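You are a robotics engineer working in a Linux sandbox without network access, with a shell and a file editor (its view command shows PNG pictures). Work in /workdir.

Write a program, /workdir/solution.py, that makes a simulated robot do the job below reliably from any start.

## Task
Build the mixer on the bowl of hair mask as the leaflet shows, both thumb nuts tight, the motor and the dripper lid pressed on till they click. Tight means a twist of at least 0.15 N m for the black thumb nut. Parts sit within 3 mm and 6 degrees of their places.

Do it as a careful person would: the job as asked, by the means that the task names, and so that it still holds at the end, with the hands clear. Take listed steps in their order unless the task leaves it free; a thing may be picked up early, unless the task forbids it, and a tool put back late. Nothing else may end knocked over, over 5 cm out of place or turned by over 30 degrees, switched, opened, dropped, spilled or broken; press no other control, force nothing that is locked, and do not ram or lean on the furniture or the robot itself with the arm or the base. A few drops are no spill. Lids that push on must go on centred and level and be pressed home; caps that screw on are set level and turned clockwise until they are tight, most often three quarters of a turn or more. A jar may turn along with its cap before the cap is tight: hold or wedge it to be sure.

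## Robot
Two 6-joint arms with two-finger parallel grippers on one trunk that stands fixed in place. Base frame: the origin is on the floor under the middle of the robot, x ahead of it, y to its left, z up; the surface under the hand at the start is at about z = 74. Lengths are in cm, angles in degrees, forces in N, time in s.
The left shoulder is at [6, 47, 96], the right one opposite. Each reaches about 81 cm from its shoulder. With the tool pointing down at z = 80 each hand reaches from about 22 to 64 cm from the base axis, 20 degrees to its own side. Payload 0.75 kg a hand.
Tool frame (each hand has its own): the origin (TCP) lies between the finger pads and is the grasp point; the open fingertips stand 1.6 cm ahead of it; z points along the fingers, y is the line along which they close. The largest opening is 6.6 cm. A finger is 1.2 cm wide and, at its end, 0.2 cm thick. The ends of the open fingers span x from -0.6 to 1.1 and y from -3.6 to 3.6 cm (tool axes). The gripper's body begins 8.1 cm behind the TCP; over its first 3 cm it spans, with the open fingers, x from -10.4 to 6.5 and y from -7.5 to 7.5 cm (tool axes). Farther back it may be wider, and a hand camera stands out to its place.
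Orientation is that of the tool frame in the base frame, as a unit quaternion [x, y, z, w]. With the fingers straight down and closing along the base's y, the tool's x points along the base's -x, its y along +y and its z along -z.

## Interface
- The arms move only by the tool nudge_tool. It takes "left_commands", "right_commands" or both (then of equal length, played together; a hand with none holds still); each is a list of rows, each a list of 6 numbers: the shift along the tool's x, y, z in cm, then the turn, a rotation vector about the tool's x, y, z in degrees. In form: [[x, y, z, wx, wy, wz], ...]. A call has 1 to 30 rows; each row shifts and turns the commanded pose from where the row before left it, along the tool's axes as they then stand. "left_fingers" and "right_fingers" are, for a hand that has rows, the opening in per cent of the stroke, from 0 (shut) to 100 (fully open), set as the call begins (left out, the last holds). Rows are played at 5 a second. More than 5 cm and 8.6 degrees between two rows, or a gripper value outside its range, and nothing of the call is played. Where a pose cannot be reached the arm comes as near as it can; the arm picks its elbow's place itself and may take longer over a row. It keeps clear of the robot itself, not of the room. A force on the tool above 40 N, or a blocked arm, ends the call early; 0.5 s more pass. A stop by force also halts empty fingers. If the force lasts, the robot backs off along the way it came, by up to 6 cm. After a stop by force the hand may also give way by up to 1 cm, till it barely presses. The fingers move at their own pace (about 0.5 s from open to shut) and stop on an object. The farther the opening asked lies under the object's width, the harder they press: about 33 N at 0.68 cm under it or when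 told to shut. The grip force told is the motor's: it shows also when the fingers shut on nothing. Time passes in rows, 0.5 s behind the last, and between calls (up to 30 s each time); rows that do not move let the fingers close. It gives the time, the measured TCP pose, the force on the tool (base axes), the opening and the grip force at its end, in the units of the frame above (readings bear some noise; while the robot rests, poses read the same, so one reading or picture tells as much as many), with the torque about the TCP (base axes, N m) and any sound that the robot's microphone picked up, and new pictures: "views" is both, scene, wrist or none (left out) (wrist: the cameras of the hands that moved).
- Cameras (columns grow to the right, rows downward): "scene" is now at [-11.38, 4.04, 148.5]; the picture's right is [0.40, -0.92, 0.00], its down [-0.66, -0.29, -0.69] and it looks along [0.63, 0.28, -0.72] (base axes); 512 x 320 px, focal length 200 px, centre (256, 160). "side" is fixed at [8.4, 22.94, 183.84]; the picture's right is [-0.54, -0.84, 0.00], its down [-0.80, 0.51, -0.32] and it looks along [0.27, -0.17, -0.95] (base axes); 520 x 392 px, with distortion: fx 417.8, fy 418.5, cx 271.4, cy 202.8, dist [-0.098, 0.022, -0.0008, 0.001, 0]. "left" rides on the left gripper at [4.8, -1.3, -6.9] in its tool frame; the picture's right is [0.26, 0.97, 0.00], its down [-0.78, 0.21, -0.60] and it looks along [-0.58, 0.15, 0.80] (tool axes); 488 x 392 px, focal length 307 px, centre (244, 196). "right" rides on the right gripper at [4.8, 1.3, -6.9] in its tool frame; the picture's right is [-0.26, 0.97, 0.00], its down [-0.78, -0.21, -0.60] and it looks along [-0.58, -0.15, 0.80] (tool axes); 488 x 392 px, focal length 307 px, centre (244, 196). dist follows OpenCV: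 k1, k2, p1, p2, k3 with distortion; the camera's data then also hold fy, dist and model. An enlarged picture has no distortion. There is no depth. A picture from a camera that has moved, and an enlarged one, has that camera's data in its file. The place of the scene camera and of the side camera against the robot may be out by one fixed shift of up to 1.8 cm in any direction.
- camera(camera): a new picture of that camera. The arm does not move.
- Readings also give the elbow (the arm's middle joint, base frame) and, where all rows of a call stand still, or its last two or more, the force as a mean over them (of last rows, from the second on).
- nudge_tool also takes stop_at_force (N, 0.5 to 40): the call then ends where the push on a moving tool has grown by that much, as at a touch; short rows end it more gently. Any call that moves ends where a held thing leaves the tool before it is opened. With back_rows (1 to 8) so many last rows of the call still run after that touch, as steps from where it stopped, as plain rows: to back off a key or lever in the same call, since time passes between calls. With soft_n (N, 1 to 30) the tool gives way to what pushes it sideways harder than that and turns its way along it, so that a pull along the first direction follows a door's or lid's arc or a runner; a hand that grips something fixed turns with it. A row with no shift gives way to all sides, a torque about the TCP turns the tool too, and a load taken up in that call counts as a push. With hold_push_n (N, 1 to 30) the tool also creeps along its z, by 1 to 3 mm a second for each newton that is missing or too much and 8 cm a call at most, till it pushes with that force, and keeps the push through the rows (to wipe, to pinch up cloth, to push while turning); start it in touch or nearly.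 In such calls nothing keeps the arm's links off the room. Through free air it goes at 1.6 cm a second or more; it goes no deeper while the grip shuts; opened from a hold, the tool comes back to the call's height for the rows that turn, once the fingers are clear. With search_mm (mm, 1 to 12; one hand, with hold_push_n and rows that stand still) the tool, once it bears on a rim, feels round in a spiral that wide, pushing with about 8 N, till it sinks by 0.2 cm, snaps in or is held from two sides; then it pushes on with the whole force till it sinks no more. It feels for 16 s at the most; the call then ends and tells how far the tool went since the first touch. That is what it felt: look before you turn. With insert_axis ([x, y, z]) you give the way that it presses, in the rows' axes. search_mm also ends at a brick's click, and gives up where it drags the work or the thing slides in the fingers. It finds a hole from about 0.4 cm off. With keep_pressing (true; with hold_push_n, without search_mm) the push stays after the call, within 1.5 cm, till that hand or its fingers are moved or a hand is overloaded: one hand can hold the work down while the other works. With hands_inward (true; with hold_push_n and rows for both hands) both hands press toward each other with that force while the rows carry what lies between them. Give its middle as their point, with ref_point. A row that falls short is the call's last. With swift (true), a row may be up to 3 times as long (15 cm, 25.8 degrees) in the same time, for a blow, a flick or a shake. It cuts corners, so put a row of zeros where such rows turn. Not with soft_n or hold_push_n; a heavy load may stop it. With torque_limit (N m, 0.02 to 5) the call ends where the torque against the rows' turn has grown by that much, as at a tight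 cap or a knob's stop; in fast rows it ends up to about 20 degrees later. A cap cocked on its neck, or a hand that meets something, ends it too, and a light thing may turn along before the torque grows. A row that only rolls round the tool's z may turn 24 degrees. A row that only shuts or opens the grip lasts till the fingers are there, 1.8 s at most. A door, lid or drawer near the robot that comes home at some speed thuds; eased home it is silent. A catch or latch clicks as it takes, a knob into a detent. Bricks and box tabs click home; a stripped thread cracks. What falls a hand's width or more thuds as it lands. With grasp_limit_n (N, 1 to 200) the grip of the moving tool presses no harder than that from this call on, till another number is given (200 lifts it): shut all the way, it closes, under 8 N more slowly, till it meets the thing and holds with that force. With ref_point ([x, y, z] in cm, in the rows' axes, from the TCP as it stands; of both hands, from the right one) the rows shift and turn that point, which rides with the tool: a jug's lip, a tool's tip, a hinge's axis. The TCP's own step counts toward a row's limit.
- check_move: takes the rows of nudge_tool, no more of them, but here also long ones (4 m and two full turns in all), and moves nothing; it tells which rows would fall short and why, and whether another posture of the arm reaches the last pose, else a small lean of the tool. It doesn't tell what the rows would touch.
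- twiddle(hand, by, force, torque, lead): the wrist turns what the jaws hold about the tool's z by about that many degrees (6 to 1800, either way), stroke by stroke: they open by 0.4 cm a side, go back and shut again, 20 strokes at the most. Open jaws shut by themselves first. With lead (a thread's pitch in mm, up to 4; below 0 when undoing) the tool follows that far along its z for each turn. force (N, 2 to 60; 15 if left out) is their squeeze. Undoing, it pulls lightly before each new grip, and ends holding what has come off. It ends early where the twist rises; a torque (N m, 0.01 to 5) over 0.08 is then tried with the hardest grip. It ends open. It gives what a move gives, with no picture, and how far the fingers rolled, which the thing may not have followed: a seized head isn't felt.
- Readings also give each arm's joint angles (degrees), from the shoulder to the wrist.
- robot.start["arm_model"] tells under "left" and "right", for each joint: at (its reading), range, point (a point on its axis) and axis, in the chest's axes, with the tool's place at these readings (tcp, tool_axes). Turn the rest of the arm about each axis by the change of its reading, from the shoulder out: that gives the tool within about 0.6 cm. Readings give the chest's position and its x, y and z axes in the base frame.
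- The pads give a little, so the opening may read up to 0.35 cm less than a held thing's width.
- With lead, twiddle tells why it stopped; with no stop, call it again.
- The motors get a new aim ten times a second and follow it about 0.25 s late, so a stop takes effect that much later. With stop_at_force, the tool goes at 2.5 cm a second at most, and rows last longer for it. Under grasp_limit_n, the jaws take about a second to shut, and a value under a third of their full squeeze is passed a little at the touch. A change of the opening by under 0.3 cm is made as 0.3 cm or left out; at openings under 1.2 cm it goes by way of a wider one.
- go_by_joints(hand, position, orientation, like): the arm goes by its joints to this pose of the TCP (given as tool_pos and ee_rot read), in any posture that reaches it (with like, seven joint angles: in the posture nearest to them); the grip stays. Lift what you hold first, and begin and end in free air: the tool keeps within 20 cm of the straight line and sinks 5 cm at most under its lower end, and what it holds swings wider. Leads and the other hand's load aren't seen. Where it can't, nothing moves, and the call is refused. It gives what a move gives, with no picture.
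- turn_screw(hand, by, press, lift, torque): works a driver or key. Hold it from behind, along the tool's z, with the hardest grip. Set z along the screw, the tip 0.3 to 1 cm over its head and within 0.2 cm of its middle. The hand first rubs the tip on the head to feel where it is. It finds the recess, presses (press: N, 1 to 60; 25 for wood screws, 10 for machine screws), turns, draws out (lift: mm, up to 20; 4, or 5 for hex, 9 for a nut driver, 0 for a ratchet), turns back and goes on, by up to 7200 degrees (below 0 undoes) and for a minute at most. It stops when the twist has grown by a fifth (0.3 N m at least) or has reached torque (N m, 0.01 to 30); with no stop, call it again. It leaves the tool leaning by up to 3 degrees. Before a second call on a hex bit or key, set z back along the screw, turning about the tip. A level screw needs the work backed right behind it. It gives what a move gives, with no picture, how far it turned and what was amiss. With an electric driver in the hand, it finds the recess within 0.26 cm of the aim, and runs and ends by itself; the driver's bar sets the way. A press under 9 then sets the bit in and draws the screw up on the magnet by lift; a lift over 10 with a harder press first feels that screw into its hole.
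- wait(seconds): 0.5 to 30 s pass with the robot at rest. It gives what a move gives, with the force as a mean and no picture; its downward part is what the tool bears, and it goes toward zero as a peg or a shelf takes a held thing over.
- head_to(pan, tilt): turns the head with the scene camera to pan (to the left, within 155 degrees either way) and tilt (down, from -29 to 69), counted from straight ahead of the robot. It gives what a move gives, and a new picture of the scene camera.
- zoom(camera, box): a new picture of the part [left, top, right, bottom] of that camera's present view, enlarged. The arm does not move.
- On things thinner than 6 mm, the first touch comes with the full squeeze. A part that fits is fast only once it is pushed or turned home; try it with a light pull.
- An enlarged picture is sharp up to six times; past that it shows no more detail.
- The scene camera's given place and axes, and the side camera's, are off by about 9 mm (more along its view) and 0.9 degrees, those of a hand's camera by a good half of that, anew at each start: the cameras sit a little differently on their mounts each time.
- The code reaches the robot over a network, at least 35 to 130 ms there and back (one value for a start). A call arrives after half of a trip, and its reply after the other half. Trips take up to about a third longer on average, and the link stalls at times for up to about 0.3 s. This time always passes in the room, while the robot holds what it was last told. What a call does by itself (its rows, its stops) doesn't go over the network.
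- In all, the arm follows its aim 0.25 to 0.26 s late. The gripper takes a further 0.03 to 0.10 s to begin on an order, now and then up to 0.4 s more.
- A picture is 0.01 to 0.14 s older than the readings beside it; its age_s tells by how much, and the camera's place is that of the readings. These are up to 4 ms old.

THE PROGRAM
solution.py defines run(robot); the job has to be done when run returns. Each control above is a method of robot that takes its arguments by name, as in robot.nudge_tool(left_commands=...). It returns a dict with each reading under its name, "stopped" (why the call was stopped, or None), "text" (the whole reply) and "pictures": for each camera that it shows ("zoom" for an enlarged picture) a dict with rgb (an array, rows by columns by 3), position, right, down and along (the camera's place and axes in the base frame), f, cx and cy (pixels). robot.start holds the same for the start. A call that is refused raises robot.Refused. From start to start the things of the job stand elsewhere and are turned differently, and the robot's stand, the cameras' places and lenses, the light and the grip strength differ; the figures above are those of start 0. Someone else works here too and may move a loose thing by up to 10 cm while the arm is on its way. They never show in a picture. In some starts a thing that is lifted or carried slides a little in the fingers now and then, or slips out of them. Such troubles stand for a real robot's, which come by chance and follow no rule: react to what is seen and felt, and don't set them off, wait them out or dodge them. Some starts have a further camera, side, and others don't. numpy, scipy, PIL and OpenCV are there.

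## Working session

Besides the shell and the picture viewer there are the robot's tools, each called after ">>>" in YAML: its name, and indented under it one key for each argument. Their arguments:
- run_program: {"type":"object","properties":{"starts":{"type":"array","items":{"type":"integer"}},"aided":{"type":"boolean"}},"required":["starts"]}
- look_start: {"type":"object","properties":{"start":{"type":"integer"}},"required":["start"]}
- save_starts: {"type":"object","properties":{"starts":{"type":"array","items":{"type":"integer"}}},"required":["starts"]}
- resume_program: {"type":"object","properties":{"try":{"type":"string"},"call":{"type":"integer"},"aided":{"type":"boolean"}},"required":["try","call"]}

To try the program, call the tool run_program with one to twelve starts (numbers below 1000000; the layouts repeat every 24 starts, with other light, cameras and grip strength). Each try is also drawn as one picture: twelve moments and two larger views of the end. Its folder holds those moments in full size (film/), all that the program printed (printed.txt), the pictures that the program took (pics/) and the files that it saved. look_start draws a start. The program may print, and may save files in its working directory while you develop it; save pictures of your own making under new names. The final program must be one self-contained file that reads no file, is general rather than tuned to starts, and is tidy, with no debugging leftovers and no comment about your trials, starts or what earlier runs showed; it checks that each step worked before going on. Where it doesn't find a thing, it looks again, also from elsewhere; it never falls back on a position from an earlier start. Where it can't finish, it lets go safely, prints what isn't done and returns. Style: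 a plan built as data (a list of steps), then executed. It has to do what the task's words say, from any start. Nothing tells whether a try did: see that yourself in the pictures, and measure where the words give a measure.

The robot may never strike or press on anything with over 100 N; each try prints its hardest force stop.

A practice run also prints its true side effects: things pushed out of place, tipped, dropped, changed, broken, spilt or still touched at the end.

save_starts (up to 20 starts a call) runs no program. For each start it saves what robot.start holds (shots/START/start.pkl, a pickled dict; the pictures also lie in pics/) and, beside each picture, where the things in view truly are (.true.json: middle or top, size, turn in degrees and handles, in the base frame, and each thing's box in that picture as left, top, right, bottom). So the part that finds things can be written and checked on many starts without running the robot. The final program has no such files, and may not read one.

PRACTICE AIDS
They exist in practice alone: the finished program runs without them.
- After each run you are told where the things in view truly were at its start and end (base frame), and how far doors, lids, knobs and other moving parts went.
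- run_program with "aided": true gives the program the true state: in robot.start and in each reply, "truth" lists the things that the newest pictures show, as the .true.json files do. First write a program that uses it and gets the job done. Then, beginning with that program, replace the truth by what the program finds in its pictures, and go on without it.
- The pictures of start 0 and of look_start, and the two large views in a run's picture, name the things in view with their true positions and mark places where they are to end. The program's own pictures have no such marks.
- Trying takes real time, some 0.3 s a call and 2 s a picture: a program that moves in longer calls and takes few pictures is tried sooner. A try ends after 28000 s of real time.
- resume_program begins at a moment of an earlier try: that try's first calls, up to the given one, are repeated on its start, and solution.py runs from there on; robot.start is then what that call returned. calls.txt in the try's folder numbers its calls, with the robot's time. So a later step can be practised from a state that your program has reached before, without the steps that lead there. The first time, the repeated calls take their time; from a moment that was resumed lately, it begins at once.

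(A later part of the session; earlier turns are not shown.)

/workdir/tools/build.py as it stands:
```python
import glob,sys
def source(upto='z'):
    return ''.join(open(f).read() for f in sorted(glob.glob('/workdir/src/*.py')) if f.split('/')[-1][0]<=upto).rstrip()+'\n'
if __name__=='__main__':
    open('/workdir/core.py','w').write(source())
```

```bash
cd /workdir; cat src/h_table.py src/h_takestock.py
```

```text
# ---------------------------------------------------------------- the bench: what stands where, and looking at it

PICTURE = np.array([488.0, 392.0])
WRIST_FOCUS = 306.6
PARKED = {"left": (-20, -15, 100, 0, 85), "right": (-5, -15, 100, 0, 85)}
TABLE = (Shape(box((20, 130), (-120, 130), (60, TABLE_Z))), shift())


class Mishap(Exception):
    """A step went wrong in a way that another try may mend."""


class Lost(Mishap):
    """A thing is not where it was thought to be."""

    def __init__(self, thing):
        super().__init__(f"the {thing.kind.name} is not where it was thought to be")
        self.thing = thing


class Bench:
    def __init__(self, robot):
        self.robot, self.belief = robot, Belief()
        self.left, self.right = self.arms = [Arm(robot, self.belief, side) for side in ("left", "right")]
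        self.left.mate, self.right.mate = self.right, self.left
        picture = robot.head_to(pan=12, tilt=50)["pictures"]["scene"]
        self.head = Node(self.belief, None, camera_frame(picture), doubt((1.3, 1.3, 1.5), 0.9))
        self.things = [Thing(self.belief, kind) for kind in STOCK]
        self.boards, self.bowl = self.all(*BOARDS), self.all(BOWL)[0]
        self.fitted, self.done = {"bowl": self.bowl}, set()

    def all(self, *kinds):
        return [thing for thing in self.things if thing.kind in kinds]

    def bodies(self, *without):
        """Everything that a hand must keep clear of, but for what the hands carry."""
        return [t.body for t in self.things if t not in without and t.parent not in self.arms] + [TABLE]

    def screens(self, thing):
        return [arm.body for arm in self.arms] + [t.screen for t in self.things if t is not thing and not t.missing]

    def over_board(self, points):
        """How far within a board's edge each point lies; negative beside the boards."""
        inside = [PLANK.hull.max(0)[:2] - np.abs(carry(inverse(board.frame), points)[:, :2]) for board in self.boards]
        return np.max(np.min(inside, -1), 0)

    # looking

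    def overview(self):
        """One large picture of the bench, pieced together from enlarged ones of the scene camera."""
        wide = View(self.robot.camera(camera="scene")["pictures"]["scene"], self.head.frame)
        corners = np.clip(wide.project(list(product((23, 78), (-44, 74), (TABLE_Z, 84)))), 0, wide.size)
        tile = np.array([16, 10]) * round(wide.f / 36)
        counts = np.minimum(np.ceil(np.ptp(corners, axis=0) / tile).astype(int), wide.size // tile)
        first = np.clip((corners.min(0) + corners.max(0) - counts * tile) / 2, 0, wide.size - counts * tile).astype(int)

        def enlarged(corner):
            picture = self.robot.zoom(camera="scene", box=np.r_[corner, corner + tile].tolist())["pictures"]["zoom"]
            rgb, (x, y) = np.asarray(picture["rgb"]), corner
            wanted, given = (cv2.GaussianBlur(part.astype(np.float32) + 4, (0, 0), 5) for part in (
                wide.rgb[y:y + tile[1], x:x + tile[0]], cv2.resize(rgb, tile.tolist(), interpolation=cv2.INTER_AREA)))
            return dict(picture, rgb=np.clip(rgb * cv2.resize(wanted / given, rgb.shape[1::-1]), 0, 255).astype(np.uint8))

        tiles = [[enlarged(first + tile * (i, j)) for i in range(counts[0])] for j in range(counts[1])]
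        return View(dict(tiles[0][0], rgb=np.vstack([np.hstack([t["rgb"] for t in row]) for row in tiles])), self.head.frame)

    def snap(self, arm, things=(), most=5.0):
        """A picture from the hand's camera, enlarged so far that the things still fit in."""
        middle, half = PICTURE / 2, PICTURE / 2
        if things:
            pixels = []
            for thing in things:
                local = carry(inverse(arm.camera.frame) @ thing.frame, thing.kind.shape.hull)
                most = min(most, max(thing.kind.finest * local[:, 2].mean() / WRIST_FOCUS, 1))
                unsure = self.unsureness(arm, thing, thing.centre)[1]
                margin = 6 + 2.5 * np.sqrt(np.trace(unsure[:3, :3]) / 2) * WRIST_FOCUS / max(local[:, 2].min(), 4)
                flat = local[:, :2] / np.maximum(local[:, 2:], 1) * WRIST_FOCUS + PICTURE / 2
                pixels += [flat.min(0) - margin, flat.max(0) + margin]
            low, high = np.clip([np.min(pixels, 0), np.max(pixels, 0)], 0, PICTURE)
            half = PICTURE / 2 * np.clip(((high - low) / PICTURE).max(), 1 / most, 1)
            middle = np.clip((low + high) / 2, half, PICTURE - half)
        picture = self.robot.zoom(camera=arm.side, box=np.r_[middle - half, middle + half].tolist())["pictures"]["zoom"]
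        arm.note_picture(picture)
        return View(picture, arm.camera.frame)

    def unsureness(self, arm, node, pivot, across=np.inf):
        """How a node moves against the hand's camera with the belief's figures, and the covariance of that.

        The fewer pixels the node spans, the less its size in the picture tells about its distance."""
        slopes = node.motion(pivot) - arm.camera.motion(pivot)
        ray = pivot - arm.camera.frame[:3, 3]
        jitter = doubt((0.015, 0.015, (0.004 + 1.2 / across) * length(ray)), 0.15, rotation_of(turn_between(UP, ray)))
        return slopes, slopes @ self.belief.cov @ slopes.T + jitter

    def match(self, view, kind, frame, unsure):
        """The best fit of a part's edges within its uncertainty."""
        shape, firm = kind.shape, np.linalg.inv(unsure)
        axis, scale = frame[:3, 2], view.scale(carry(frame, shape.centre))
        sideways = np.sqrt(np.linalg.eigvalsh(view.frame[:3, :2].T @ unsure[:3, :3] @ view.frame[:3, :2])[-1])
        spin = np.sqrt(axis @ unsure[3:, 3:] @ axis)
        lean = np.sqrt(max(np.trace(unsure[3:, 3:]) - spin ** 2, 0) / 2)
        pace = min(kind.period / 3, 40 / shape.half[0]) if kind.period else 360
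        count = int(min(2.5 * spin, kind.period / 2) / pace + 0.4)
        starts = [frame @ turn(2, k * pace) for k in range(-count, count + 1)]
        if lean > 8:
            leans = np.vstack([np.zeros((1, 2))] + [ring(15 * k, 6 * k) for k in range(1, int(lean / 7.5) + 1)])
            starts = [nudged(start, np.r_[0, 0, 0, frame[:3, :2] @ way], carry(frame, shape.centre)) for start in starts for way in leans]
        if 2.5 * sideways * scale > 8 or len(starts) > 5:
            stride = 2 if sideways * scale < 30 else 4
            starts = [found for _, found in sorted((view.slide(shape, start, 3 * sideways * scale, stride) for start in starts),
                                                   key=lambda slid: -slid[0])[:3]] + [frame]
        loose = scale * (min(sideways, 0.1) + np.radians(min(lean, 6)) * shape.radius + 0.01 * np.sqrt(np.trace(unsure[:3, :3])) * shape.radius)
        reaches = (20, 14, 8, 5, 3, 2) if loose > 10 else (12, 8, 4, 2) if loose > 4 else (7, 4, 2)
        fits = [fit_edges([view], shape, start, firm, reaches, frame) for start in starts]
        away = [difference(fit.frame, frame, shape.centre) for fit in fits]
        return max(zip(fits, away), key=lambda pair: pair[0].score - 0.004 * pair[1] @ firm @ pair[1])[0]

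    def measure(self, arm, view, thing):
        """Finds a thing in a picture and takes that into the belief.

        Gives the score of the match, 0 if the thing isn't there, and None where too little of it can be seen."""
        view.frame, view.screens = arm.camera.frame, self.screens(thing)
        if thing.missing or view.outline(*thing.body)[3].sum() < 12:
            return None
        slopes, unsure = self.unsureness(arm, thing, thing.centre, 2 * thing.kind.shape.radius * view.scale(thing.centre))
        fit = self.match(view, thing.kind, thing.frame, unsure)
        step = difference(fit.frame, thing.frame, thing.kind.shape.centre)
        surprise = step @ np.linalg.solve(unsure, step)
        if fit.score < thing.kind.least or surprise > 60:
            return 0 if fit.seen > 60 else None
        self.belief.absorb(slopes, unsure, step, fit.spread)
        return fit.score - 0.002 * surprise

    def measure_fingers(self, arm, view):
        """The fingers in a picture tell how the camera sits on the hand."""
        shape, view.frame, view.screens = fingertips(round(arm.gap, 2)), arm.camera.frame, []
        slopes, unsure = self.unsureness(arm, arm, carry(arm.frame, shape.centre))
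        fit = self.match(view, Kind("fingers", shape), arm.frame, unsure)
        if fit.score > 0.35:
            self.belief.absorb(slopes, unsure, difference(fit.frame, arm.frame, shape.centre), fit.spread)

    def find(self, arm, view, thing):
        """Measures a thing that may have moved, a little or else a good deal."""
        for position, angle in ((0.05, 1.0), (0.3, 4.0), (1.0, 12.0), (2.0, 25.0)):
            thing.stir(position, angle)
            found = self.measure(arm, view, thing)
            if found != 0:
                break
        return found

    def look(self, arm, thing, also=(), most=5.0):
        """Takes a picture of a thing and tells whether it was found. Other things in it are measured too."""
        view = self.snap(arm, [thing], most)
        found = self.find(arm, view, thing)
        for other in also:
            self.measure(arm, view, other)
        return found

    # moving about

    def clearance(self, arm, postures, gap=None, limit=3.0, without=()):
        """For each posture, how far the arm, its hand and its load stay from everything."""
        balls = hand_balls(round(max(arm.gap, gap or 0), 1))
        if arm.load:
            balls = np.vstack([balls, spread_balls(arm.load.local, filling_of(arm.load.kind))])
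        balls = np.concatenate([spread_balls(arm.tool_at(postures), balls), arm.limb_balls(postures)], -2)
        others = [arm.mate.body] + ([arm.mate.load.body] if arm.mate.load else [])
        limbs = arm.mate.limb_balls(arm.mate.joints)
        large = balls[..., balls.reshape(-1, balls.shape[-2], 4)[0, :, 3] > 2, None, :]
        apart = (np.linalg.norm(large[..., :3] - limbs[:, :3], axis=-1) - large[..., 3] - limbs[:, 3]).min((-1, -2))
        return np.minimum(room_for(balls, self.bodies(*without) + others, limit), apart)

    def route(self, arm, goal, gap=None):
        """Postures to pass on the way to a goal posture, and by how much that way falls short of a safe distance."""
        options = []
        for first, last in sorted(product((0, 6, 12, 20, 28), repeat=2), key=sum):
            corners = np.array([arm.joints, arm.raised(arm.joints, first), arm.raised(goal, last), goal])
            if np.isfinite(strain(corners[1:3][[first > 0, last > 0]])).all():
                counts = [int(np.abs(b - a) @ (0.5, 0.5, 0.4, 0.15, 0.2, 0.08)) + 1 for a, b in zip(corners, corners[1:])]
                way = np.vstack([np.linspace(a, b, n, endpoint=False) for a, b, n in zip(corners, corners[1:], counts)] + [goal])
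                room, tips = self.clearance(arm, way, gap), arm.tool_at(way)[:, :3, 3]
                ends = [room[k] + 0.25 * np.linalg.norm(tips - tips[k], axis=1) - 0.2 for k in (0, -1)]
                options.append(((np.minimum(np.minimum(*ends), 2.5) - room).max(), corners[1:]))
                if options[-1][0] <= 0:
                    break
        short, corners = min(options, key=lambda option: option[0])
        return corners, short

    def travel(self, arm, goal, gap=None, pace=1.2):
        """Takes the arm to a posture by a free way."""
        arm.anchor()
        corners, short = self.route(arm, goal, gap)
        if short > 1.5:
            raise Mishap(f"no free way for the {arm.side} arm")
        if arm.follow(corners, pace, 2, gap=gap):
            raise Mishap(f"the {arm.side} arm was stopped on its way")

    def park(self, arm):
        goal = np.r_[PARKED[arm.side], np.clip(arm.joints[5], -90, 90)]
        if np.abs(arm.joints - goal)[:3].max() > 5:
            self.travel(arm, goal)

    def vantages(self, arm, point, distance):
        """Postures from which the hand's camera sees a point well, the easiest first."""
        tools = np.array([turn(2, heading) @ turn(1, 180 + tilt) @ turn(2, roll - heading) for tilt in (0, 15, 30, 45, 60)
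                          for heading in range(0, 360, 45 if tilt else 360) for roll in range(0, 360, 30)])
        sight = carry(arm.lens, distance * unit(np.array([0, -0.25, 1])))
        tools[:, :3, 3] = point - tools[:, :3, :3] @ sight
        postures = arm.solve(tools)
        cost = strain(postures) + 4 * (1 + unit(point - (tools @ arm.lens)[:, :3, 3])[:, 2]) ** 2 + np.abs(postures - arm.joints)[:, 3:].max(1) / 400
        order = np.argsort(cost)[:min(np.isfinite(cost).sum(), 120)]
        return postures[order][self.clearance(arm, postures[order], STROKE, 4.0) > 3.5]

    def tour(self, arm, point, distance, count):
        """Takes the hand's camera to see a point, each time from another side."""
        options = self.vantages(arm, point, distance)
        sights = unit((arm.tool_at(options) @ arm.lens)[:, :3, 3] - point)
        cost = np.linspace(0, 1, len(options))
        for _ in range(min(count, len(options))):
            best = cost.argmin()
            self.travel(arm, options[best], STROKE)
            yield
            cost += 3 * np.maximum(1 - np.linalg.norm(sights - sights[best], axis=1) / 0.6, 0)
            cost += np.abs(options - options[best]).max(1) / 150

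    def inspect(self, arm, thing, views=1):
        """Measures a thing and its neighbours from above, and from other sides if need be."""
        near = [t for t in self.things if t is not thing and t.root is thing.root]
        seen = 0
        for _ in self.tour(arm, thing.centre, 15 + thing.kind.shape.radius, views + 2):
            seen += bool(self.look(arm, thing, near, 4.0 if seen else 2.0))
            if seen == views:
                break
        if not seen:
            raise Lost(thing)


# ---------------------------------------------------------------- finding the things

LIKELY = 0.25
LEAFLET_PLACES = list(product((72, 88), (0, 16, 32)))
GAPS = (6.6, 5.0, 3.6, 6.6, 4.3, 5.8, 6.6, 3.0)


def ground(bench, thing, frame, camera):
    """Takes a sighting into the belief: the thing rests on a board or on the table, and flat if it is clear of all edges."""
    kind, eye = thing.kind, camera.frame[:3, 3]

    def lowered(frame, level):
        ray = carry(frame, kind.shape.centre) - eye
        return shift(*ray * (level - carry(frame, kind.shape.hull)[:, 2].min()) / ray[2]) @ frame

    raised = lowered(frame, BOARD_Z)
    inside = bench.over_board(carry(raised, np.vstack([kind.shape.centre, kind.shape.hull])))
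    level = BOARD_Z if kind not in STEADY and inside[0] > 0 and (inside.min() > 0 or abs(wrap(tilt_of(frame), 90)) < 8) else TABLE_Z
    if kind in STEADY or (inside.min() > 0.7 or inside.max() < -0.9) and abs(wrap(tilt_of(frame), 180)) < 12:
        frame = nudged(frame, np.r_[0, 0, 0, turn_between(frame[:3, 2], UP * frame[2, 2])], carry(frame, kind.shape.centre))
        height, lean = (0.04, 0.25) if kind.keyed else (0.25, 3.0)
    else:
        height, lean = 0.4, 3.0 if kind.keyed else 9.0
    spin = 50 if kind is BOWL else 4 if kind.keyed else 30 if tilt_of(frame) < 12 else 9
    thing.put(lowered(frame, level), camera, (0.4, 0.4, height), (lean, lean, spin))


def look_for(bench, camera, view, thing, places, radius, guesses):
    view.frame, view.screens = camera.frame, bench.screens(thing)
    found = sightings(view, thing.kind, places, radius, guesses)
    for seen in found:
        seen.score -= 0.08 * sum(length(seen.frame[:2, 3] - place) < 3 for place in thing.false_places)
    best = max(found, key=lambda seen: seen.score, default=None)
    if best and best.score > LIKELY - 0.1 * thing.kind.keyed:
        ground(bench, thing, best.frame, camera)


def review(bench, camera, view):
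    """Checks the loose parts that a picture should show, and then looks for all that is missing."""
    view.frame = camera.frame
    for thing in bench.things:
        if thing.parent is None and not thing.missing and thing.kind not in STEADY:
            view.screens = []
            whole = view.outline(*thing.body)[3].sum()
            view.screens = bench.screens(thing)
            if view.holds(view.project(carry(thing.frame, thing.kind.shape.hull))).all() and view.outline(*thing.body)[3].sum() > 0.75 * whole:
                thing.missing = True
                look_for(bench, camera, view, thing, [thing.centre], 2.0, [thing.frame])
    spacing = 16 if camera is bench.head else 6
    places = [(x, y) for x in range(23 + spacing // 2, 73, spacing) for y in range(-46 + spacing // 2, 80, spacing)]
    for thing in bench.things:
        if thing.missing:
            guesses = [bench.boards[0].frame @ PIN_IN_HOLDER] * (thing.kind is PIN)
            look_for(bench, camera, view, thing, LEAFLET_PLACES if thing.kind is LEAFLET else places, 0.6 * spacing, guesses)


def search(bench, thing):
    """Looks for a missing thing with the hands' cameras, first where it was last seen or where its like lie."""
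    last = thing.centre if thing.centre[2] > 50 else bench.boards[thing.kind in (BEATER, BUSH, LID)].centre
    points = sorted(product((32, 46, 60), range(-34, 72, 15), (BOARD_Z,)), key=lambda point: length(last - point))
    for point in map(np.array, points):
        arm = bench.left if point[1] > 5 else bench.right
        if thing.missing and not arm.load:
            bench.park(arm.mate)
            for _ in bench.tour(arm, point, 21, 1):
                review(bench, arm.camera, bench.snap(arm))
    if thing.missing:
        raise Mishap(f"the {thing.kind.name} is not to be found")


def look_over(bench):
    for arm in bench.arms:
        bench.park(arm)
    review(bench, bench.head, bench.overview())


def calibrate(bench, arm, targets):
    """Looks at large things from postures far apart, and so learns the errors of the arm and its camera."""
    looks, before = [], bench.belief.cov.copy()

    def take_in(view):
        bench.measure_fingers(arm, view)
        for thing in bench.all(BOWL, LID, COVER, MOTOR) + bench.boards:
            if view.holds(view.project(thing.centre), -60):
                bench.measure(arm, view, thing)
        view.forget()

    for gap, thing in zip(GAPS, [thing for thing in targets if not thing.missing] * len(GAPS)):
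        options = bench.vantages(arm, thing.centre, 14 + 1.2 * thing.kind.shape.radius)
        if len(options):
            apart = [np.linalg.norm((options - joints) * (1, 1, 1, 1, 1, 0.5), axis=1) for joints, *_ in looks]
            bench.travel(arm, options[np.min(apart, 0).argmax() if looks else 0], gap)
            view = bench.snap(arm)
            looks.append((arm.joints, arm.gap, view))
            take_in(view)
    bench.belief.cov = before
    for arm.joints, arm.gap, view in looks:
        take_in(view)
    bench.park(arm)


def survey(bench, step):
    look_over(bench)
    for thing in bench.all(*STEADY):
        if thing.missing:
            search(bench, thing)
    calibrate(bench, bench.right, bench.all(COVER, MOTOR))
    calibrate(bench, bench.left, bench.all(BOWL, LID))
    for thing in bench.things:
        if thing.missing:
            search(bench, thing)


def identify(bench, arm, thing):
    """Looks closely at a loose part from two sides, to be sure of how it lies."""
    looks, guesses = [], []
    for _ in bench.tour(arm, thing.centre, 15 + thing.kind.shape.radius, 2):
        if not looks:
            review(bench, arm.camera, bench.snap(arm))
        if thing.missing:
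            raise Lost(thing)
        view = bench.snap(arm, [thing], 2.5)
        view.screens = bench.screens(thing)
        looks.append((arm.joints, view))
        for seen in sightings(view, thing.kind, [thing.centre], 1.2, [thing.frame], 2)[:3]:
            if all(length(other[:3, 2] - seen.frame[:3, 2]) > 0.15 for _, other in guesses):
                guesses.append((arm.joints, seen.frame))

    def adopt(guess):
        arm.joints, frame = guess
        ground(bench, thing, frame, arm.camera)
        return [bench.measure(arm, view, thing) or 0 for arm.joints, view in looks]

    def tried(guess):
        with bench.belief.trial():
            return sum(adopt(guess)) + 0.03 * (tilt_of(thing.frame) < 35)

    if not guesses or not any(adopt(max(guesses, key=tried))):
        raise Lost(thing)
```

```bash
cd /workdir; cat src/i_ways.py src/j_hands.py
```

```text
# ---------------------------------------------------------------- ways to bring a part to its seat

BACK = 3.5          # how far the open hand stands back from a part before and after it holds it
LIFT = 3.0
PASS_COST = 5.0
STAGE_COST = 6.0


def reach_costs(bench, arm, thing, holds, widths, frame, rise):
    """What it costs to take or leave a part at a frame with each of the holds; infinite where it can't be done."""
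    tools = frame @ inverse(holds)
    postures = arm.solve(np.array([tools, shift(z=rise) @ tools, tools @ shift(z=-BACK)]))
    cost = np.where(np.abs(postures - postures[0]).max((0, -1)) < 40, strain(postures).max(0), np.inf)
    bodies = bench.bodies(thing)
    for width in np.unique(widths):
        open_hand, places = hand_balls(opening(width)), np.argwhere(np.isfinite(cost) & (widths == width)[:, None])
        for first in range(0, len(places), 150):
            some = tuple(places[first:first + 150].T)
            room = room_for(spread_balls(tools[some], open_hand), bodies)
            for moved in (tools[some] @ shift(z=-BACK / 2), tools[some] @ shift(z=-BACK), shift(z=rise / 2) @ tools[some]):
                free = room > 0.1
                room[free] = np.minimum(room[free], room_for(spread_balls(moved[free], open_hand), bodies))
            cost[some] += pinch_cost(room)
    return cost


def easiest(bench, thing, grips, onward=0.0):
    """The arm, the hold and the width with which a hand gets to a thing most easily."""
    costs = np.array([reach_costs(bench, arm, thing, grips.holds, grips.width, thing.frame, 1.0) for arm in bench.arms])
    costs += grips.cost[:, None] + onward
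    if np.isinf(costs.min()):
        raise Mishap(f"no way to get at the {thing.kind.name}")
    side, grip, spin = cheapest(costs)
    return bench.arms[side], grips.holds[grip, spin], grips.width[grip]


def free_spots(bench, thing, count=4):
    """Level places within both arms' reach where a part can stand upright for a while."""
    shape, spots = thing.kind.shape, []
    known = np.vstack([carry(frame, body.hull)[:, :2] for body, frame in (t.body for t in bench.boards + [bench.bowl])])
    planes = ConvexHull(known).equations
    foot = np.c_[shape.hull[:, :2] * (1 + 0.6 / shape.half[0]), np.zeros(len(shape.hull))][::1 + len(shape.hull) // 60]
    others = [t.screen for t in bench.things if t is not thing]
    for x, y, yaw in product(np.arange(24, 58, 1.5), np.arange(-20, 21, 1.5), range(0, 360, 45) if thing.kind.keyed else (0,)):
        far = max(length(arm.foot[:2, 3] - (x, y)) for arm in bench.arms)
        frame = shift(x, y) @ turn(2, yaw) @ shift(*-shape.centre[:2])
        rim = carry(frame, foot)
        if far < 68 and (planes @ (x, y, 1)).max() < -0.5 * shape.half[0]:
            on = bench.over_board(rim) > 0
            if on.all() or not on.any():
                frame[2, 3] = BOARD_Z if on.any() else TABLE_Z
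                balls = spread_balls(frame, filling_of(thing.kind))
                room = room_for(np.c_[balls[:, :2], np.maximum(balls[:, 2], BOARD_Z + 1.8), balls[:, 3]], others, 4.0)
                if room > 1.0:
                    spots.append((far - 1.5 * room, frame))
    chosen = []
    for _, frame in sorted(spots, key=lambda spot: spot[0]):
        if all(length(difference(frame, other) * (1, 1, 1, 0, 0, 0.04)) > 4 for other in chosen):
            chosen.append(frame)
    return chosen[:count]


class Ways:
    """For each arm and grip, the cost of the rest of a part's way: straight to its seat, by the other hand, or by a stop on the bench."""

    def __init__(self, bench, thing, step):
        self.bench, self.thing, self.step, self.grips = bench, thing, step, grips_of(thing.kind)
        self.rest = {arm: self.seat_costs(arm, self.grips.holds, self.grips.width).min((0, 2)) for arm in bench.arms}
        self.spots = None

    def costs_at(self, arm, frame, holds=None, lift=LIFT):
        widths = self.grips.width if holds is None else np.array([arm.width])
        return reach_costs(self.bench, arm, self.thing, self.grips.holds if holds is None else holds, widths, frame, lift)

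    def seat_costs(self, arm, holds, widths):
        base, slant = self.bench.fitted[self.step.base].frame, np.degrees(np.arccos(np.clip(-holds[:, :1, 2, 2], -1, 1)))
        usable = slant[:, 0] < self.step.slant
        costs = np.full((len(self.step.seats),) + holds.shape[:2], np.inf)
        for cost, seat in zip(costs, self.step.seats):
            if usable.any():
                cost[usable] = reach_costs(self.bench, arm, self.thing, holds[usable], widths[usable], base @ seat, self.step.entry + 2)
        return costs + 2 * (slant / max(self.step.slant, 30)) ** 2

    def widen(self):
        """Takes in the ways that need more than one grip."""
        if self.spots is None:
            arms, passes = self.bench.arms, passes_of(self.thing.kind)
            frames = free_spots(self.bench, self.thing) if self.thing.kind.stands else []
            stops = [{arm: self.costs_at(arm, frame).min(1) for arm in arms} for frame in frames]
            for _ in range(3):
                onward = [STAGE_COST + min((stop[arm] + self.grips.cost + self.rest[arm]).min() for arm in arms) for stop in stops]
                for arm in arms:
                    passed = PASS_COST + (passes + self.grips.cost + self.rest[arm.mate]).min(1)
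                    self.rest[arm] = np.min([self.rest[arm], passed, *[stop[arm] + rest for stop, rest in zip(stops, onward)]], 0)
            self.spots = list(zip(frames, onward))

    def first_grip(self, lift):
        """The arm, the hold and the width with which to take the part from where it is."""
        taking = [self.costs_at(arm, self.thing.frame, lift=lift) + self.grips.cost[:, None] for arm in self.bench.arms]
        for _ in range(2):
            costs = np.array([cost + self.rest[arm][:, None] for cost, arm in zip(taking, self.bench.arms)])
            if costs.min() > PASS_COST + 3:
                self.widen()
        if np.isinf(costs.min()):
            raise Mishap(f"no way to take the {self.thing.kind.name}")
        side, grip, spin = cheapest(costs)
        return self.bench.arms[side], self.grips.holds[grip, spin], self.grips.width[grip]

    def next_move(self, arm):
        """What the arm that holds the part does next: ("fit", seat), ("stage", frame) or ("pass", holds and widths)."""
        spins = SPINS[:1] if self.thing.kind.keyed else SPINS
        holds = (self.thing.local @ spins)[None]
        costs = self.seat_costs(arm, holds, np.array([arm.width]))[:, 0]
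        seat, spin = cheapest(costs)
        moves = [(costs.min(), "fit", self.step.seats[seat] @ spins[spin].T)]
        if costs.min() > PASS_COST + 3:
            self.widen()
            for frame, onward in self.spots:
                costs = self.costs_at(arm, frame, holds)[0]
                moves.append((costs.min() + onward, "stage", frame @ spins[costs.argmin()].T))
            if not self.thing.kind.keyed:
                costs = pinch_cost(room_to_pass(self.grips, self.thing.local, arm.width, 2))
                costs += (self.grips.cost + self.rest[arm.mate])[:, None]
                best = [np.unravel_index(k, costs.shape) for k in np.argsort(costs, None)[:8] if np.isfinite(costs.flat[k])]
                moves.append((costs.min() + PASS_COST, "pass", [(self.grips.holds[k, 2 * s], self.grips.width[k]) for k, s in best]))
        cost, *move = min(moves, key=lambda option: option[0])
        if np.isinf(cost):
            raise Mishap(f"no way to bring the {self.thing.kind.name} to its place")
        return move


# ---------------------------------------------------------------- taking, passing and setting down

MEETING_POINTS = ((32, -6, 102), (36, -12, 100), (28, 0, 106), (36, -4, 110))


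def unspun(thing, like):
    """The thing's frame, turned about its own axis to lie like another frame, unless its turn matters."""
    return thing.frame if thing.kind.keyed else thing.frame @ turn(2, yaw_of(inverse(thing.frame) @ like))


def close_on(arm, thing, width):
    """Shuts the fingers on a thing, which rides with the hand from then on."""
    arm.fingers(0)
    if not width - 0.55 < arm.gap < width + 0.3:
        withdraw(arm, opening(width))
        thing.loosen(0.5, 8)
        raise Mishap(f"the fingers did not get the {thing.kind.name}")
    local = inverse(arm.frame) @ thing.frame
    handle = carry(local, (*thing.kind.handle, 0))
    between = handle + local[:3, 2] * ((PAD - handle) @ local[:3, 2])
    local = shift(0, -between[1]) @ local
    thing.attach(arm, local, np.zeros((6, 6)))
    arm.load, arm.width, arm.grasp = thing, width, arm.gap
    thing.stir(0.12, 3.0)


def check_load(bench, arm):
    """Makes sure that the hand still has its part, and finds how it lies there."""
    thing = arm.load
    if arm.gap < 0.2:
        let_go(arm, STROKE)
        raise Lost(thing)
    if not bench.look(arm, thing):
        raise Mishap(f"the {thing.kind.name} can't be made out in the hand")


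def let_go(arm, gap=None, parent=None):
    """Opens the fingers; the thing stays where it is."""
    thing, frame = arm.load, arm.load.frame
    arm.fingers(opening(arm.width) if gap is None else gap)
    arm.load = None
    thing.attach(parent, frame if parent is None else inverse(parent.frame) @ frame, doubt(0.15, 3.0))


def reach_for(bench, arm, thing, hold, width):
    """Brings the open fingers round a thing."""
    planned = thing.frame

    def goal(back=0.0):
        return unspun(thing, planned) @ inverse(hold) @ shift(z=-back)

    bench.park(arm.mate)
    bench.travel(arm, arm.solve(goal(BACK)), opening(width))
    if not bench.look(arm, thing):
        raise Lost(thing)
    postures = arm.solve(np.array([goal(1.8), goal()]))
    moved = length(difference(thing.frame, planned, thing.kind.shape.centre)[:3])
    if moved > 1.5 or np.isinf(strain(postures)).any() or bench.clearance(arm, postures, without=[thing]).min() < 0:
        raise Mishap(f"the {thing.kind.name} lies otherwise than it seemed")
    arm.glide(goal(1.8))
    arm.settle(goal(1.5), within=0.08)
    arm.glide(goal(), 0.3, free=False)


def withdraw(arm, gap):
    arm.fingers(gap)
    arm.glide(arm.frame @ shift(z=-BACK), 0.4, free=False)


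def pick(bench, arm, thing, hold, width, lift):
    reach_for(bench, arm, thing, hold, width)
    close_on(arm, thing, width)
    arm.glide(shift(z=lift) @ arm.frame, 0.4, free=False)
    check_load(bench, arm)


def stage(bench, arm, frame):
    """Sets the held part down."""
    thing = arm.load
    bench.travel(arm, arm.solve(shift(z=LIFT) @ frame @ inverse(thing.local)))
    check_load(bench, arm)
    tool = frame @ inverse(thing.local)
    arm.settle(shift(z=0.7) @ tool, within=0.1)
    arm.glide(shift(z=-0.15) @ tool, 0.2, free=False)
    let_go(arm)
    thing.attach(None, frame, doubt((0.3, 0.3, 0.05), (1.0, 1.0, 5.0)))
    arm.glide(arm.frame @ shift(z=-BACK), free=False)


def put_down(bench, arm):
    """Lays a part on a free place however it hangs in the hand, and takes it as missing."""
    thing = arm.load
    lowest = min(carry(frame, shape.hull)[:, 2].min() for shape, frame in (thing.body, arm.body))
    hanging = shift(*-thing.centre[:2], 0.2 - lowest) @ arm.frame
    tools = np.array([shift(*carry(spot, thing.kind.shape.centre)[:2], spot[2, 3]) @ SPINS @ hanging for spot in free_spots(bench, thing, 8)])
    if len(tools):
        postures = arm.solve(np.array([tools, shift(z=5) @ tools]))
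        cost = strain(postures).max(0) + pinch_cost(bench.clearance(arm, postures[0].reshape(-1, 6), without=bench.boards), 0.05).reshape(len(tools), -1)
        if np.isfinite(cost.min()):
            bench.travel(arm, postures[1][cheapest(cost)])
            arm.glide(tools[cheapest(cost)], 0.2, free=False)
            let_go(arm)
            arm.glide(arm.frame @ shift(z=-BACK), free=False)
            thing.missing = True


def meeting(bench, giver, options):
    """Postures in which the two hands can meet, for the first of the taker's holds that allows it."""
    taker, thing = giver.mate, giver.load
    turns = np.array([turn(2, heading) @ turn(1, 180 - tilt) @ turn(2, roll) for tilt in (15, 40, 65, 90, 115)
                      for heading in giver.mirror * np.arange(30, 151, 30) for roll in range(0, 360, 30)])
    tools = np.concatenate([shift(*(point - carry(frame @ thing.local, thing.kind.shape.centre))) @ frame[None]
                            for point in MEETING_POINTS for frame in turns])
    for hold, width in options:
        others = tools @ thing.local @ inverse(hold)
        mine, theirs = giver.solve(np.array([tools, tools @ shift(z=-5)])), taker.solve(np.array([others, others @ shift(z=-5)]))
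        facing = np.maximum(0.5 - taker.mirror * others[:, 1, 2], 0) + np.maximum(0.5 - giver.mirror * tools[:, 1, 2], 0)
        cost = strain(mine).max(0) + strain(theirs).max(0) + 3 * facing
        cost += (np.abs(mine[0] - mine[1]).max(1) / 25) ** 2 + (np.abs(theirs[0] - theirs[1]).max(1) / 25) ** 2
        for k in np.argsort(cost)[:30]:
            balls = np.vstack([spread_balls(tools[k], hand_balls(STROKE)), spread_balls(others[k] @ shift(z=-5), hand_balls(STROKE))])
            if cost[k] < 4 and room_for(balls, bench.bodies(), 3.0) > 2.5:
                return mine[0, k], hold, width
    raise Mishap(f"the hands find no way to pass the {thing.kind.name}")


def hand_over(bench, giver, options):
    taker, thing = giver.mate, giver.load
    joints, hold, width = meeting(bench, giver, options)
    bench.travel(giver, joints)
    planned = thing.frame

    def goal(back=0.0):
        return unspun(thing, planned) @ inverse(hold) @ shift(z=-back)

    bench.travel(taker, taker.solve(goal(5)), min(width + LEEWAY + 0.2, STROKE))
    check_load(bench, giver)
    for back in (2.5, 1.2):
        bench.look(taker, thing)
        taker.glide(goal(back))
    taker.settle(goal(1.2), within=0.06)
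    taker.glide(goal(), 0.3, free=False)
    close_on(taker, thing, width)
    giver.load = None
    giver.fingers(min(giver.width + LEEWAY + 0.2, STROKE))
    giver.glide(giver.frame @ shift(z=-5), 0.3, free=False)
    check_load(bench, taker)
    bench.park(giver)
```

```bash
cd /workdir; cat src/k_fit.py src/m_job.py
```

```text
# ---------------------------------------------------------------- fitting a part

PROBES = np.vstack([ring(0.12, 4, 45), ring(0.22, 8), ring(0.34, 8, 22)])
STEP_DOWN = 0.45
THREAD = 0.72       # how far above its seat a nut takes the thread
PITCH = 0.1
NUT_DEPTH = TIP + 0.85
NUT_GAP = 3.6
SWING = 156.0       # how far the hand rolls to either side in a stroke
TIGHT = 0.25        # readings of the twist, which hold some friction too
WELL_TIGHT = 0.36
LID_PLAY = 8.5      # how far the lid can turn on the bowl before the beaters hold it


def seat_error(thing, seat):
    """How far a part is from a frame in the room: sideways, upward and in angle."""
    miss = inverse(seat) @ thing.frame
    return length(miss[:2, 3]), float(miss[2, 3]), max(tilt_of(miss), abs(yaw_of(miss)) * thing.kind.keyed)


def check_seat(bench, arm, thing, proud=0.0):
    """Makes sure that a part sits where it belongs, or at most so much higher."""
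    def sits():
        aside, above, angle = seat_error(thing, thing.parent.frame @ thing.seat)
        return aside < 0.35 and above < proud + 0.3 and angle < 6

    bench.look(arm, thing.parent)
    if not (bench.look(arm, thing) and sits()):
        bench.inspect(arm, thing, 2)
        if not sits():
            raise Mishap(f"the {thing.kind.name} does not sit right")


class Descent:
    """The way of a held part down on to its seat."""

    def __init__(self, bench, arm, step, seat):
        self.bench, self.arm, self.step, self.seat = bench, arm, step, seat
        self.thing, self.base = arm.load, bench.fitted[step.base]
        self.aside = np.zeros(2)

    def tool(self, height):
        place = self.base.frame @ self.seat @ shift(z=height)
        if self.step.guide:
            shaft = self.bench.fitted[self.step.guide].frame
            top = carry(shaft, (0, 0, min(carry(inverse(shaft), place[:3, 3])[2], BEATER.shape.hull[:, 2].max())))
            place = shift(*(top - place[:3, 3])[:2] * np.clip((height - 0.6) / (self.step.entry - 1.2), 0, 1)) @ place
        return shift(*self.aside) @ place @ inverse(self.thing.local)

    @property
    def height(self):
        return seat_error(self.thing, self.base.frame @ self.seat)[1]

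    def hover(self, height, within=0.04):
        self.arm.glide(self.tool(height))
        self.arm.settle(self.tool(height), self.thing.local[:3, 3], within)

    def line_up(self):
        bench, arm = self.bench, self.arm
        self.hover(self.step.entry + 2.0, 0.1)
        check_load(bench, arm)
        if bench.look(arm, self.base, [t for t in bench.fitted.values() if t is not self.base]) == 0:
            raise Lost(self.base)
        if np.isinf(strain(arm.solve(self.tool(0)))) or length(difference(self.tool(self.step.entry + 2.0), arm.frame)[:3]) > 2:
            raise Mishap(f"the {self.thing.kind.name} is not over its place")
        self.hover(self.step.entry + 0.3)

    def sink(self, height):
        """Goes down toward a height, and tells whether the way was free."""
        if self.arm.glide(self.tool(height), 0.15, free=False):
            raise Mishap(f"the {self.thing.kind.name} was stopped on its way down")
        return self.height - height < (0.25 if self.arm.push > 5.5 else 0.8)

    def feel_down(self, end=0.0):
        """Lowers the part step by step. Where it is held up, lifts it a little and tries again a hair to the side."""
        probes, aim = list(PROBES), self.height
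        while self.height > end + 0.15:
            aim = max(min(aim, self.height) - STEP_DOWN, min(end - 0.2, aim - 0.15))
            if not self.sink(aim):
                aim = self.height
                if aim < end + 0.28:
                    break
                self.arm.glide(self.tool(aim + 0.3), 0.3, free=False)
                if not probes:
                    self.arm.glide(self.tool(self.step.entry + 1), 0.3, free=False)
                    raise Mishap(f"the {self.thing.kind.name} does not go on")
                self.aside = probes.pop(0)
                self.arm.settle(self.tool(aim + 0.2), self.thing.local[:3, 3], 0.04, 2)

    def release(self):
        self.arm.glide(self.tool(self.height), 0.2, free=False)
        sunk = min(self.height, 0)
        let_go(self.arm, parent=self.base)
        self.thing.local = shift(z=-sunk) @ self.thing.local
        self.arm.glide(self.arm.frame @ shift(z=-BACK), 0.4, free=False)


def lay(descent):
    descent.line_up()
    descent.feel_down()
    descent.sink(-0.25)
    descent.release()


def press_till_click(arm, tool, point, forces):
    """Presses down harder and harder, unless the fingers slip. Tells whether a click was heard."""
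    def clicked():
        return "snap" in arm.heard or "click" in arm.heard

    for force in forces:
        if clicked() or arm.frame[2, 3] < tool[2, 3] - 0.6 or arm.press(tool, -UP, force, point):
            break
    return clicked()


def snap_on(descent):
    arm, thing = descent.arm, descent.thing
    descent.line_up()
    arm.heard = ""
    descent.feel_down(0.12)
    thing.clicked = press_till_click(arm, descent.tool(0.1), thing.local[:3, 3], (10, 15, 19, 23, 26, 29))
    descent.release()


def press_home(bench, step):
    """Presses a part that has not clicked yet with the fingertips, from above."""
    thing = bench.fitted[step.base]
    if not thing.clicked:
        bench.inspect(bench.left, thing)
        gap, top = thing.kind.face
        holds = np.array([shift(0.34 + 0.5 * np.sign(pitch), 0, TIP + 0.3) @ turn(1, 180 + pitch) @ shift(z=-top) @ SPINS
                          for pitch in (0, 12, -12, 24, -24)])
        arm, hold, width = easiest(bench, thing, Grips(holds, np.full(5, gap - 2 * LEEWAY), np.array([0, 0.3, 0.3, 0.8, 0.8])))
        reach_for(bench, arm, thing, hold, width)
        arm.heard, tool = "", arm.frame @ shift(z=0.3)
        thing.clicked = press_till_click(arm, tool, (0, 0, TIP), (8, 20, 26, 30, 33, 36, 40, 45))
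        arm.glide(tool @ shift(z=-BACK), 0.3, free=False)
        check_seat(bench, arm, thing)
        if not thing.clicked:
            raise Mishap(f"no click of the {thing.kind.name} was heard")


def tighten(arm):
    """Bears down and turns on in small steps while the twist grows. Gives the greatest twist."""
    twists = [0.0]
    while arm.rolled < SWING + 10 and twists[-1] < WELL_TIGHT and (len(twists) < 6 or max(twists[-4:]) > max(twists[:-4]) + 0.04):
        arm.play([[0, 0, float(np.clip((11 - arm.push) / 35, -0.1, 0.2)), 0, 0, 0], [0, 0, 0, 0, 0, 3], STILL, STILL])
        twists.append(arm.twist)
    arm.aim = arm.joints
    return max(twists)


def over_nut(arm, nut, height):
    """The posture in which the hand takes a nut on its stud, rolled back for a stroke."""
    joints = arm.solve(nut.parent.frame @ nut.seat @ shift(z=height + NUT_DEPTH) @ turn(1, 180))
    return np.r_[joints[:5], -arm.mirror * SWING]


def stroke(arm, nut, tool, height):
    """Turns a nut as far as the wrist goes, or till it is tight, and lets go. Gives its new height and the twist."""
    arm.press(tool, -UP, 7, PAD)
    twist = 0.0
    for _ in range(12):
        if twist < TIGHT and arm.rolled < SWING - 5 and arm.roll(SWING - arm.rolled, 24 if height > 0.3 else 7, torque_limit=0.1):
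            twist = tighten(arm)
    height = max(height - PITCH * (arm.rolled + SWING) / 360, 0)
    nut.local = nut.seat @ shift(z=height)
    arm.follow([np.r_[over_nut(arm, nut, height)[:5], arm.joints[5]]], 0.3, 2, False, gap=NUT_GAP)
    return height, twist


def start_nut(descent):
    arm, nut = descent.arm, descent.thing
    descent.seat = descent.seat @ turn(2, SWING + arm.rolled)
    arm.roll(-SWING - arm.rolled)
    descent.line_up()
    descent.hover(descent.step.entry)
    tool, arm.load = descent.tool(THREAD), None
    nut.attach(descent.base, nut.seat, doubt((0.1, 0.1, 0.3), 2.0))
    stroke(arm, nut, tool, THREAD)
    withdraw(arm, NUT_GAP)


def tighten_nut(bench, step):
    """Runs a nut down its stud stroke by stroke, and turns it tight."""
    nut, twist = bench.fitted[step.base], 0.0
    arm = min(bench.arms, key=lambda arm: strain(over_nut(arm, nut, BACK)))
    bench.park(arm.mate)
    bench.travel(arm, over_nut(arm, nut, BACK), NUT_GAP)
    bench.look(arm, nut.parent, bench.all(COVER))
    if not bench.look(arm, nut):
        bench.inspect(arm, nut)
        bench.travel(arm, over_nut(arm, nut, BACK), NUT_GAP)
    height = float(np.clip((nut.local - nut.seat)[2, 3], 0, THREAD))
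    arm.glide(arm.tool_at(over_nut(arm, nut, height)), 0.3)
    for _ in range(12):
        tool = arm.tool_at(over_nut(arm, nut, height))
        arm.settle(tool, PAD, 0.08, 2)
        arm.fingers(0)
        if not 1.6 < arm.gap < 2.5:
            break
        height, twist = stroke(arm, nut, tool, height)
        if twist >= TIGHT:
            break
        arm.roll(-SWING - arm.rolled)
    withdraw(arm, NUT_GAP)
    nut.loosen((0.02, 0.02, 0.3), 0.1)
    check_seat(bench, arm, nut)
    if twist < TIGHT:
        raise Mishap("the thumb nut does not get tight")


def square_lid(bench, step):
    """Tightening drags the lid round on the bowl; takes the cover by its collar and turns it back."""
    lid, cover = bench.fitted["lid"], bench.fitted["cover"]
    for attempt in range(4):
        bench.inspect(bench.left, cover)
        askew = yaw_of(inverse(lid.seat) @ lid.local)
        slipped = askew - np.clip(askew, -LID_PLAY, LID_PLAY)
        bench.bowl.local, lid.local = bench.bowl.local @ turn(2, slipped), turn(2, -slipped) @ lid.local
        if abs(askew) < 2.5:
            return
        if attempt < 3:
            arm, hold, width = easiest(bench, cover, grips_of(COVER))
            reach_for(bench, arm, cover, hold, width)
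            arm.fingers(0)
            move = bench.bowl.frame @ lid.seat @ inverse(lid.frame)
            arm.glide(move @ arm.frame, 0.1, free=False)
            arm.settle(bench.bowl.frame @ lid.seat @ cover.local @ inverse(hold), PAD, 0.08, 1)
            withdraw(arm, opening(width))
            lid.attach(bench.bowl, lid.seat, doubt((0.15, 0.15, 0.05), (0.3, 0.3, 3.0)))
    raise Mishap("the lid stays askew")


# ---------------------------------------------------------------- the job


def stud_strain(bench, frame):
    """How awkward it is to turn the nuts, were the bowl at this frame."""
    tools = np.array([[frame @ shift(*xy, z) @ turn(1, 180) for z in (15, 19.5)] for xy in STUDS])
    return np.min([strain(arm.solve(tools) * (1, 1, 1, 1, 1, 0)).max(1) for arm in bench.arms], 0).max()


def draw_bowl_near(bench, step):
    """Where the hands can't get straight over the nuts, draws the bowl nearer by its rim."""
    bowl = bench.bowl
    for _ in range(3):
        if stud_strain(bench, bowl.frame) < 0.4:
            return
        bench.inspect(bench.left, bowl)
        others = [t.body for t in bench.things if t.root is not bowl]
        wall = np.array([(*xy, z, 0.3) for radius, z in ((6.1, 0.4), (6.5, 2.5), (7, 5), (7.5, 8.5)) for xy in ring(radius, 48)])
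        options = []
        for way in (shift(x, y) for x in np.arange(-20, 0.1, 1.0) for y in np.arange(-10, 14.1, 1.0)):
            if (way @ bowl.frame)[0, 3] > 37 and stud_strain(bench, shift(0.7, -0.7) @ way @ bowl.frame) < 0.3:
                sweep = np.array([shift(*share * way[:3, 3]) @ bowl.frame for share in (0.25, 0.5, 0.75, 1)])
                room = room_for(spread_balls(sweep, wall), others, 2.0).min()
                options += [(length(way[:3, 3]) - 1.5 * room, way)] * bool(room > 0.3)
        if not options:
            raise Mishap("there is no room to draw the bowl nearer")
        way = min(options, key=lambda option: option[0])[1]
        side = turn(2, np.degrees(np.arctan2(way[1, 3], way[0, 3])) - yaw_of(bowl.frame)) @ shift(7.5, 0, 8.4)
        holds = inverse(np.array([side @ turn(1, 180 + lean) @ turn(2, np.array([90, -90])) for lean in (6, 13, 20)]))
        onward = reach_costs(bench, bench.left, bowl, holds, np.full(3, 1.2), way @ bowl.frame, 1.0)
        arm, hold, width = easiest(bench, bowl, Grips(holds, np.full(3, 1.2), np.array([0, 0.4, 1.0])), onward)
        reach_for(bench, arm, bowl, hold, width)
        arm.fingers(0)
        start = arm.frame
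        arm.glide(way @ start, 0.12, free=False)
        bowl.local = shift(*(arm.frame - start)[:2, 3]) @ bowl.local
        bowl.loosen((0.5, 0.5, 0.01), (0.01, 0.01, 8))
        arm.relax()
        withdraw(arm, opening(width))
        bench.inspect(arm, bowl, 2)
    if stud_strain(bench, bowl.frame) >= 0.4:
        raise Mishap("the bowl stays too far away")


def bring(bench, thing, step):
    """Takes a part from where it lies to the hand that can fit it. Gives that arm and the seat."""
    ways = Ways(bench, thing, step)
    for _ in range(8):
        arm = next((arm for arm in bench.arms if arm.load), None)
        if arm is None:
            arm = bench.left if thing.centre[1] > 3 else bench.right
            bench.park(arm.mate)
            if thing.parent is None:
                identify(bench, arm, thing)
            else:
                bench.inspect(arm, thing, 2)
            lift = max(thing.kind.lift, step.entry + 0.5 if thing.parent else 0)
            arm, hold, width = ways.first_grip(lift)
            pick(bench, arm, thing, hold, width, lift)
        move, target = ways.next_move(arm)
        if move == "fit":
            return arm, target
        {"stage": stage, "pass": hand_over}[move](bench, arm, target)
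    raise Mishap(f"the {thing.kind.name} does not get to its place")


def mount(bench, step):
    """Fetches a part and puts it on its seat."""
    spare = [thing for thing in bench.all(step.kind) if thing not in bench.fitted.values()]
    thing = min(spare, key=lambda t: (t.parent is None, t.missing, t.tries, length(t.centre - bench.bowl.centre)))
    thing.tries += 1
    if thing.missing:
        search(bench, thing)
    if not any(arm.load for arm in bench.arms):
        bench.park(bench.right)
        bench.inspect(bench.left, bench.fitted[step.base])
    arm, thing.seat = bring(bench, thing, step)
    descent = Descent(bench, arm, step, thing.seat)
    bench.park(arm.mate)
    bench.travel(arm, arm.solve(descent.tool(step.entry + 2)))
    step.finish(descent)
    check_seat(bench, arm, thing, step.proud)
    bench.fitted[step.name] = thing
    if step.kind is LID and thing.seat[0, 0] < 0:
        bench.fitted["beater 1"], bench.fitted["beater 2"] = bench.fitted["beater 2"], bench.fitted["beater 1"]


@dataclass
class Step:
    name: str
    action: object
    base: str = "bowl"    # the fitted part that carries the new one, or that the step works on
    kind: Kind = None
    seats: tuple = ()     # the new part's frame in its base's; either one where there are two
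    entry: float = 0.0    # how far above its seat it first may touch
    finish: object = lay
    proud: float = 0.0    # how far above its seat it may stay for now
    slant: float = 110    # the greatest angle between the hand and the part's axis
    guide: str = ""       # the shaft that it slides down on
    tries: int = 8
    vital: bool = True    # the work can't go on without it


PLAN = [
    Step("survey of the bench", survey, tries=3),
    Step("bowl within reach", draw_bowl_near, tries=1, vital=False),
    *[Step(f"beater {n}", mount, "bowl", BEATER, (shift(*xy, 1.3),), 2.5) for n, xy in enumerate(SHAFTS, 1)],
    Step("bowl within reach, with the beaters out of its way", draw_bowl_near, tries=3, vital=False),
    Step("lid", mount, "bowl", LID, (shift(z=9.3), shift(z=9.3) @ turn(2, 180)), 3.8),
    *[Step(f"bush {n}", mount, "lid", BUSH, (shift(*xy, -0.49),), 3.0, guide=f"beater {n}") for n, xy in enumerate(SHAFTS, 1)],
    *[Step(f"orange gear {n}", mount, "lid", ORANGE, (shift(*xy, 0.91),), 1.6, guide=f"beater {n}") for n, xy in enumerate(SHAFTS, 1)],
    Step("blue gear", mount, "lid", BLUE, (shift(*DRIVE, 0.9),), 2.4),
    Step("cover", mount, "lid", COVER, (shift(),), 4.2, proud=0.1),
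    Step("thumb nut 1", mount, "lid", NUT, (shift(*STUDS[0], 3.26),), 0.9, start_nut, THREAD, 5),
    Step("thumb nut 1 tight", tighten_nut, "thumb nut 1", tries=4),
    Step("thumb nut 2", mount, "lid", NUT, (shift(*STUDS[1], 3.26),), 0.9, start_nut, THREAD, 5),
    Step("thumb nut 2 tight", tighten_nut, "thumb nut 2", tries=4),
    Step("thumb nut 1 still tight", tighten_nut, "thumb nut 1", tries=3, vital=False),
    Step("lid square on the bowl", square_lid, tries=2, vital=False),
    Step("motor", mount, "cover", MOTOR, (shift(*DRIVE, 3.26),), 1.6, snap_on, 0.2, 50),
    Step("motor clicked", press_home, "motor", tries=2, vital=False),
    Step("dripper", mount, "lid", DRIPPER, (shift(*SPOUT, -1.2),), 1.2),
    Step("dripper lid", mount, "dripper", CAP, (shift(z=5.7),), 0.5, snap_on, 0.2, 50),
    Step("dripper lid clicked", press_home, "dripper lid", tries=2, vital=False),
    Step("drip pin", mount, "dripper lid", PIN, (shift(z=1.5 - 5.52),), 5.6),
]


def lose(bench, thing):
    """Gives a thing up as missing, unless others ride on it that would hide it."""
    if all(t.parent is not thing or t.kind is BEATER for t in bench.things):
        fallen = shift(z=TABLE_Z - carry(thing.frame, thing.kind.shape.hull)[:, 2].min()) @ thing.frame
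        thing.false_places.append(fallen[:2, 3])
        thing.attach(None, fallen, doubt(1.0, 10.0))
        thing.missing = True
        for name in [name for name, fitted in bench.fitted.items() if fitted is thing is not bench.bowl]:
            del bench.fitted[name]
            bench.done.discard(name)


def recover(bench, mishap, start_anew):
    """Gets the hands clear after a mishap, and finds again what was lost."""
    for arm in bench.arms:
        thing = arm.load
        if thing:
            arm.fingers(0)
            if arm.gap < 0.2:
                let_go(arm, opening(arm.width))
                lose(bench, thing)
        above = arm.raised(arm.joints, 4)
        if bench.clearance(arm, arm.joints[None])[0] < min(1.5, bench.clearance(arm, above[None])[0]):
            arm.follow([above], 0.3, free=False)
    if isinstance(mishap, Lost) and mishap.thing.parent not in bench.arms:
        lose(bench, mishap.thing)
    for arm in bench.arms:
        if arm.load and start_anew:
            put_down(bench, arm)
    if start_anew or any(thing.missing for thing in bench.things):
        look_over(bench)
    if bench.bowl.missing:
        search(bench, bench.bowl)


def execute(bench, plan):
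    """Works through the plan, always at the first step that isn't done. Gives the names of the steps that failed."""
    setbacks, passed_over = Counter(), []
    while todo := [step for step in plan if step.name not in bench.done and step.name not in passed_over]:
        step = todo[0]
        try:
            step.action(bench, step)
            bench.done.add(step.name)
        except (Mishap, bench.robot.Refused) as mishap:
            print(f"{step.name}: {mishap}")
            setbacks[step.name] += 1
            with suppress(Mishap, bench.robot.Refused):
                recover(bench, mishap, setbacks[step.name] % 3 == 0)
            if setbacks[step.name] >= step.tries:
                if step.vital:
                    break
                passed_over.append(step.name)
    return [step.name for step in plan if step.name not in bench.done]


def run(robot):
    bench = Bench(robot)
    undone = execute(bench, PLAN)
    for arm in bench.arms:
        with suppress(Mishap, robot.Refused):
            if arm.load:
                put_down(bench, arm)
            bench.park(arm)
    print("Not done: " + ", ".join(undone) if undone else "The mixer is built.")
```

```bash
cd /workdir; python3 tools/build.py; python3 -c "import solution"
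```

```text
(no output)
```

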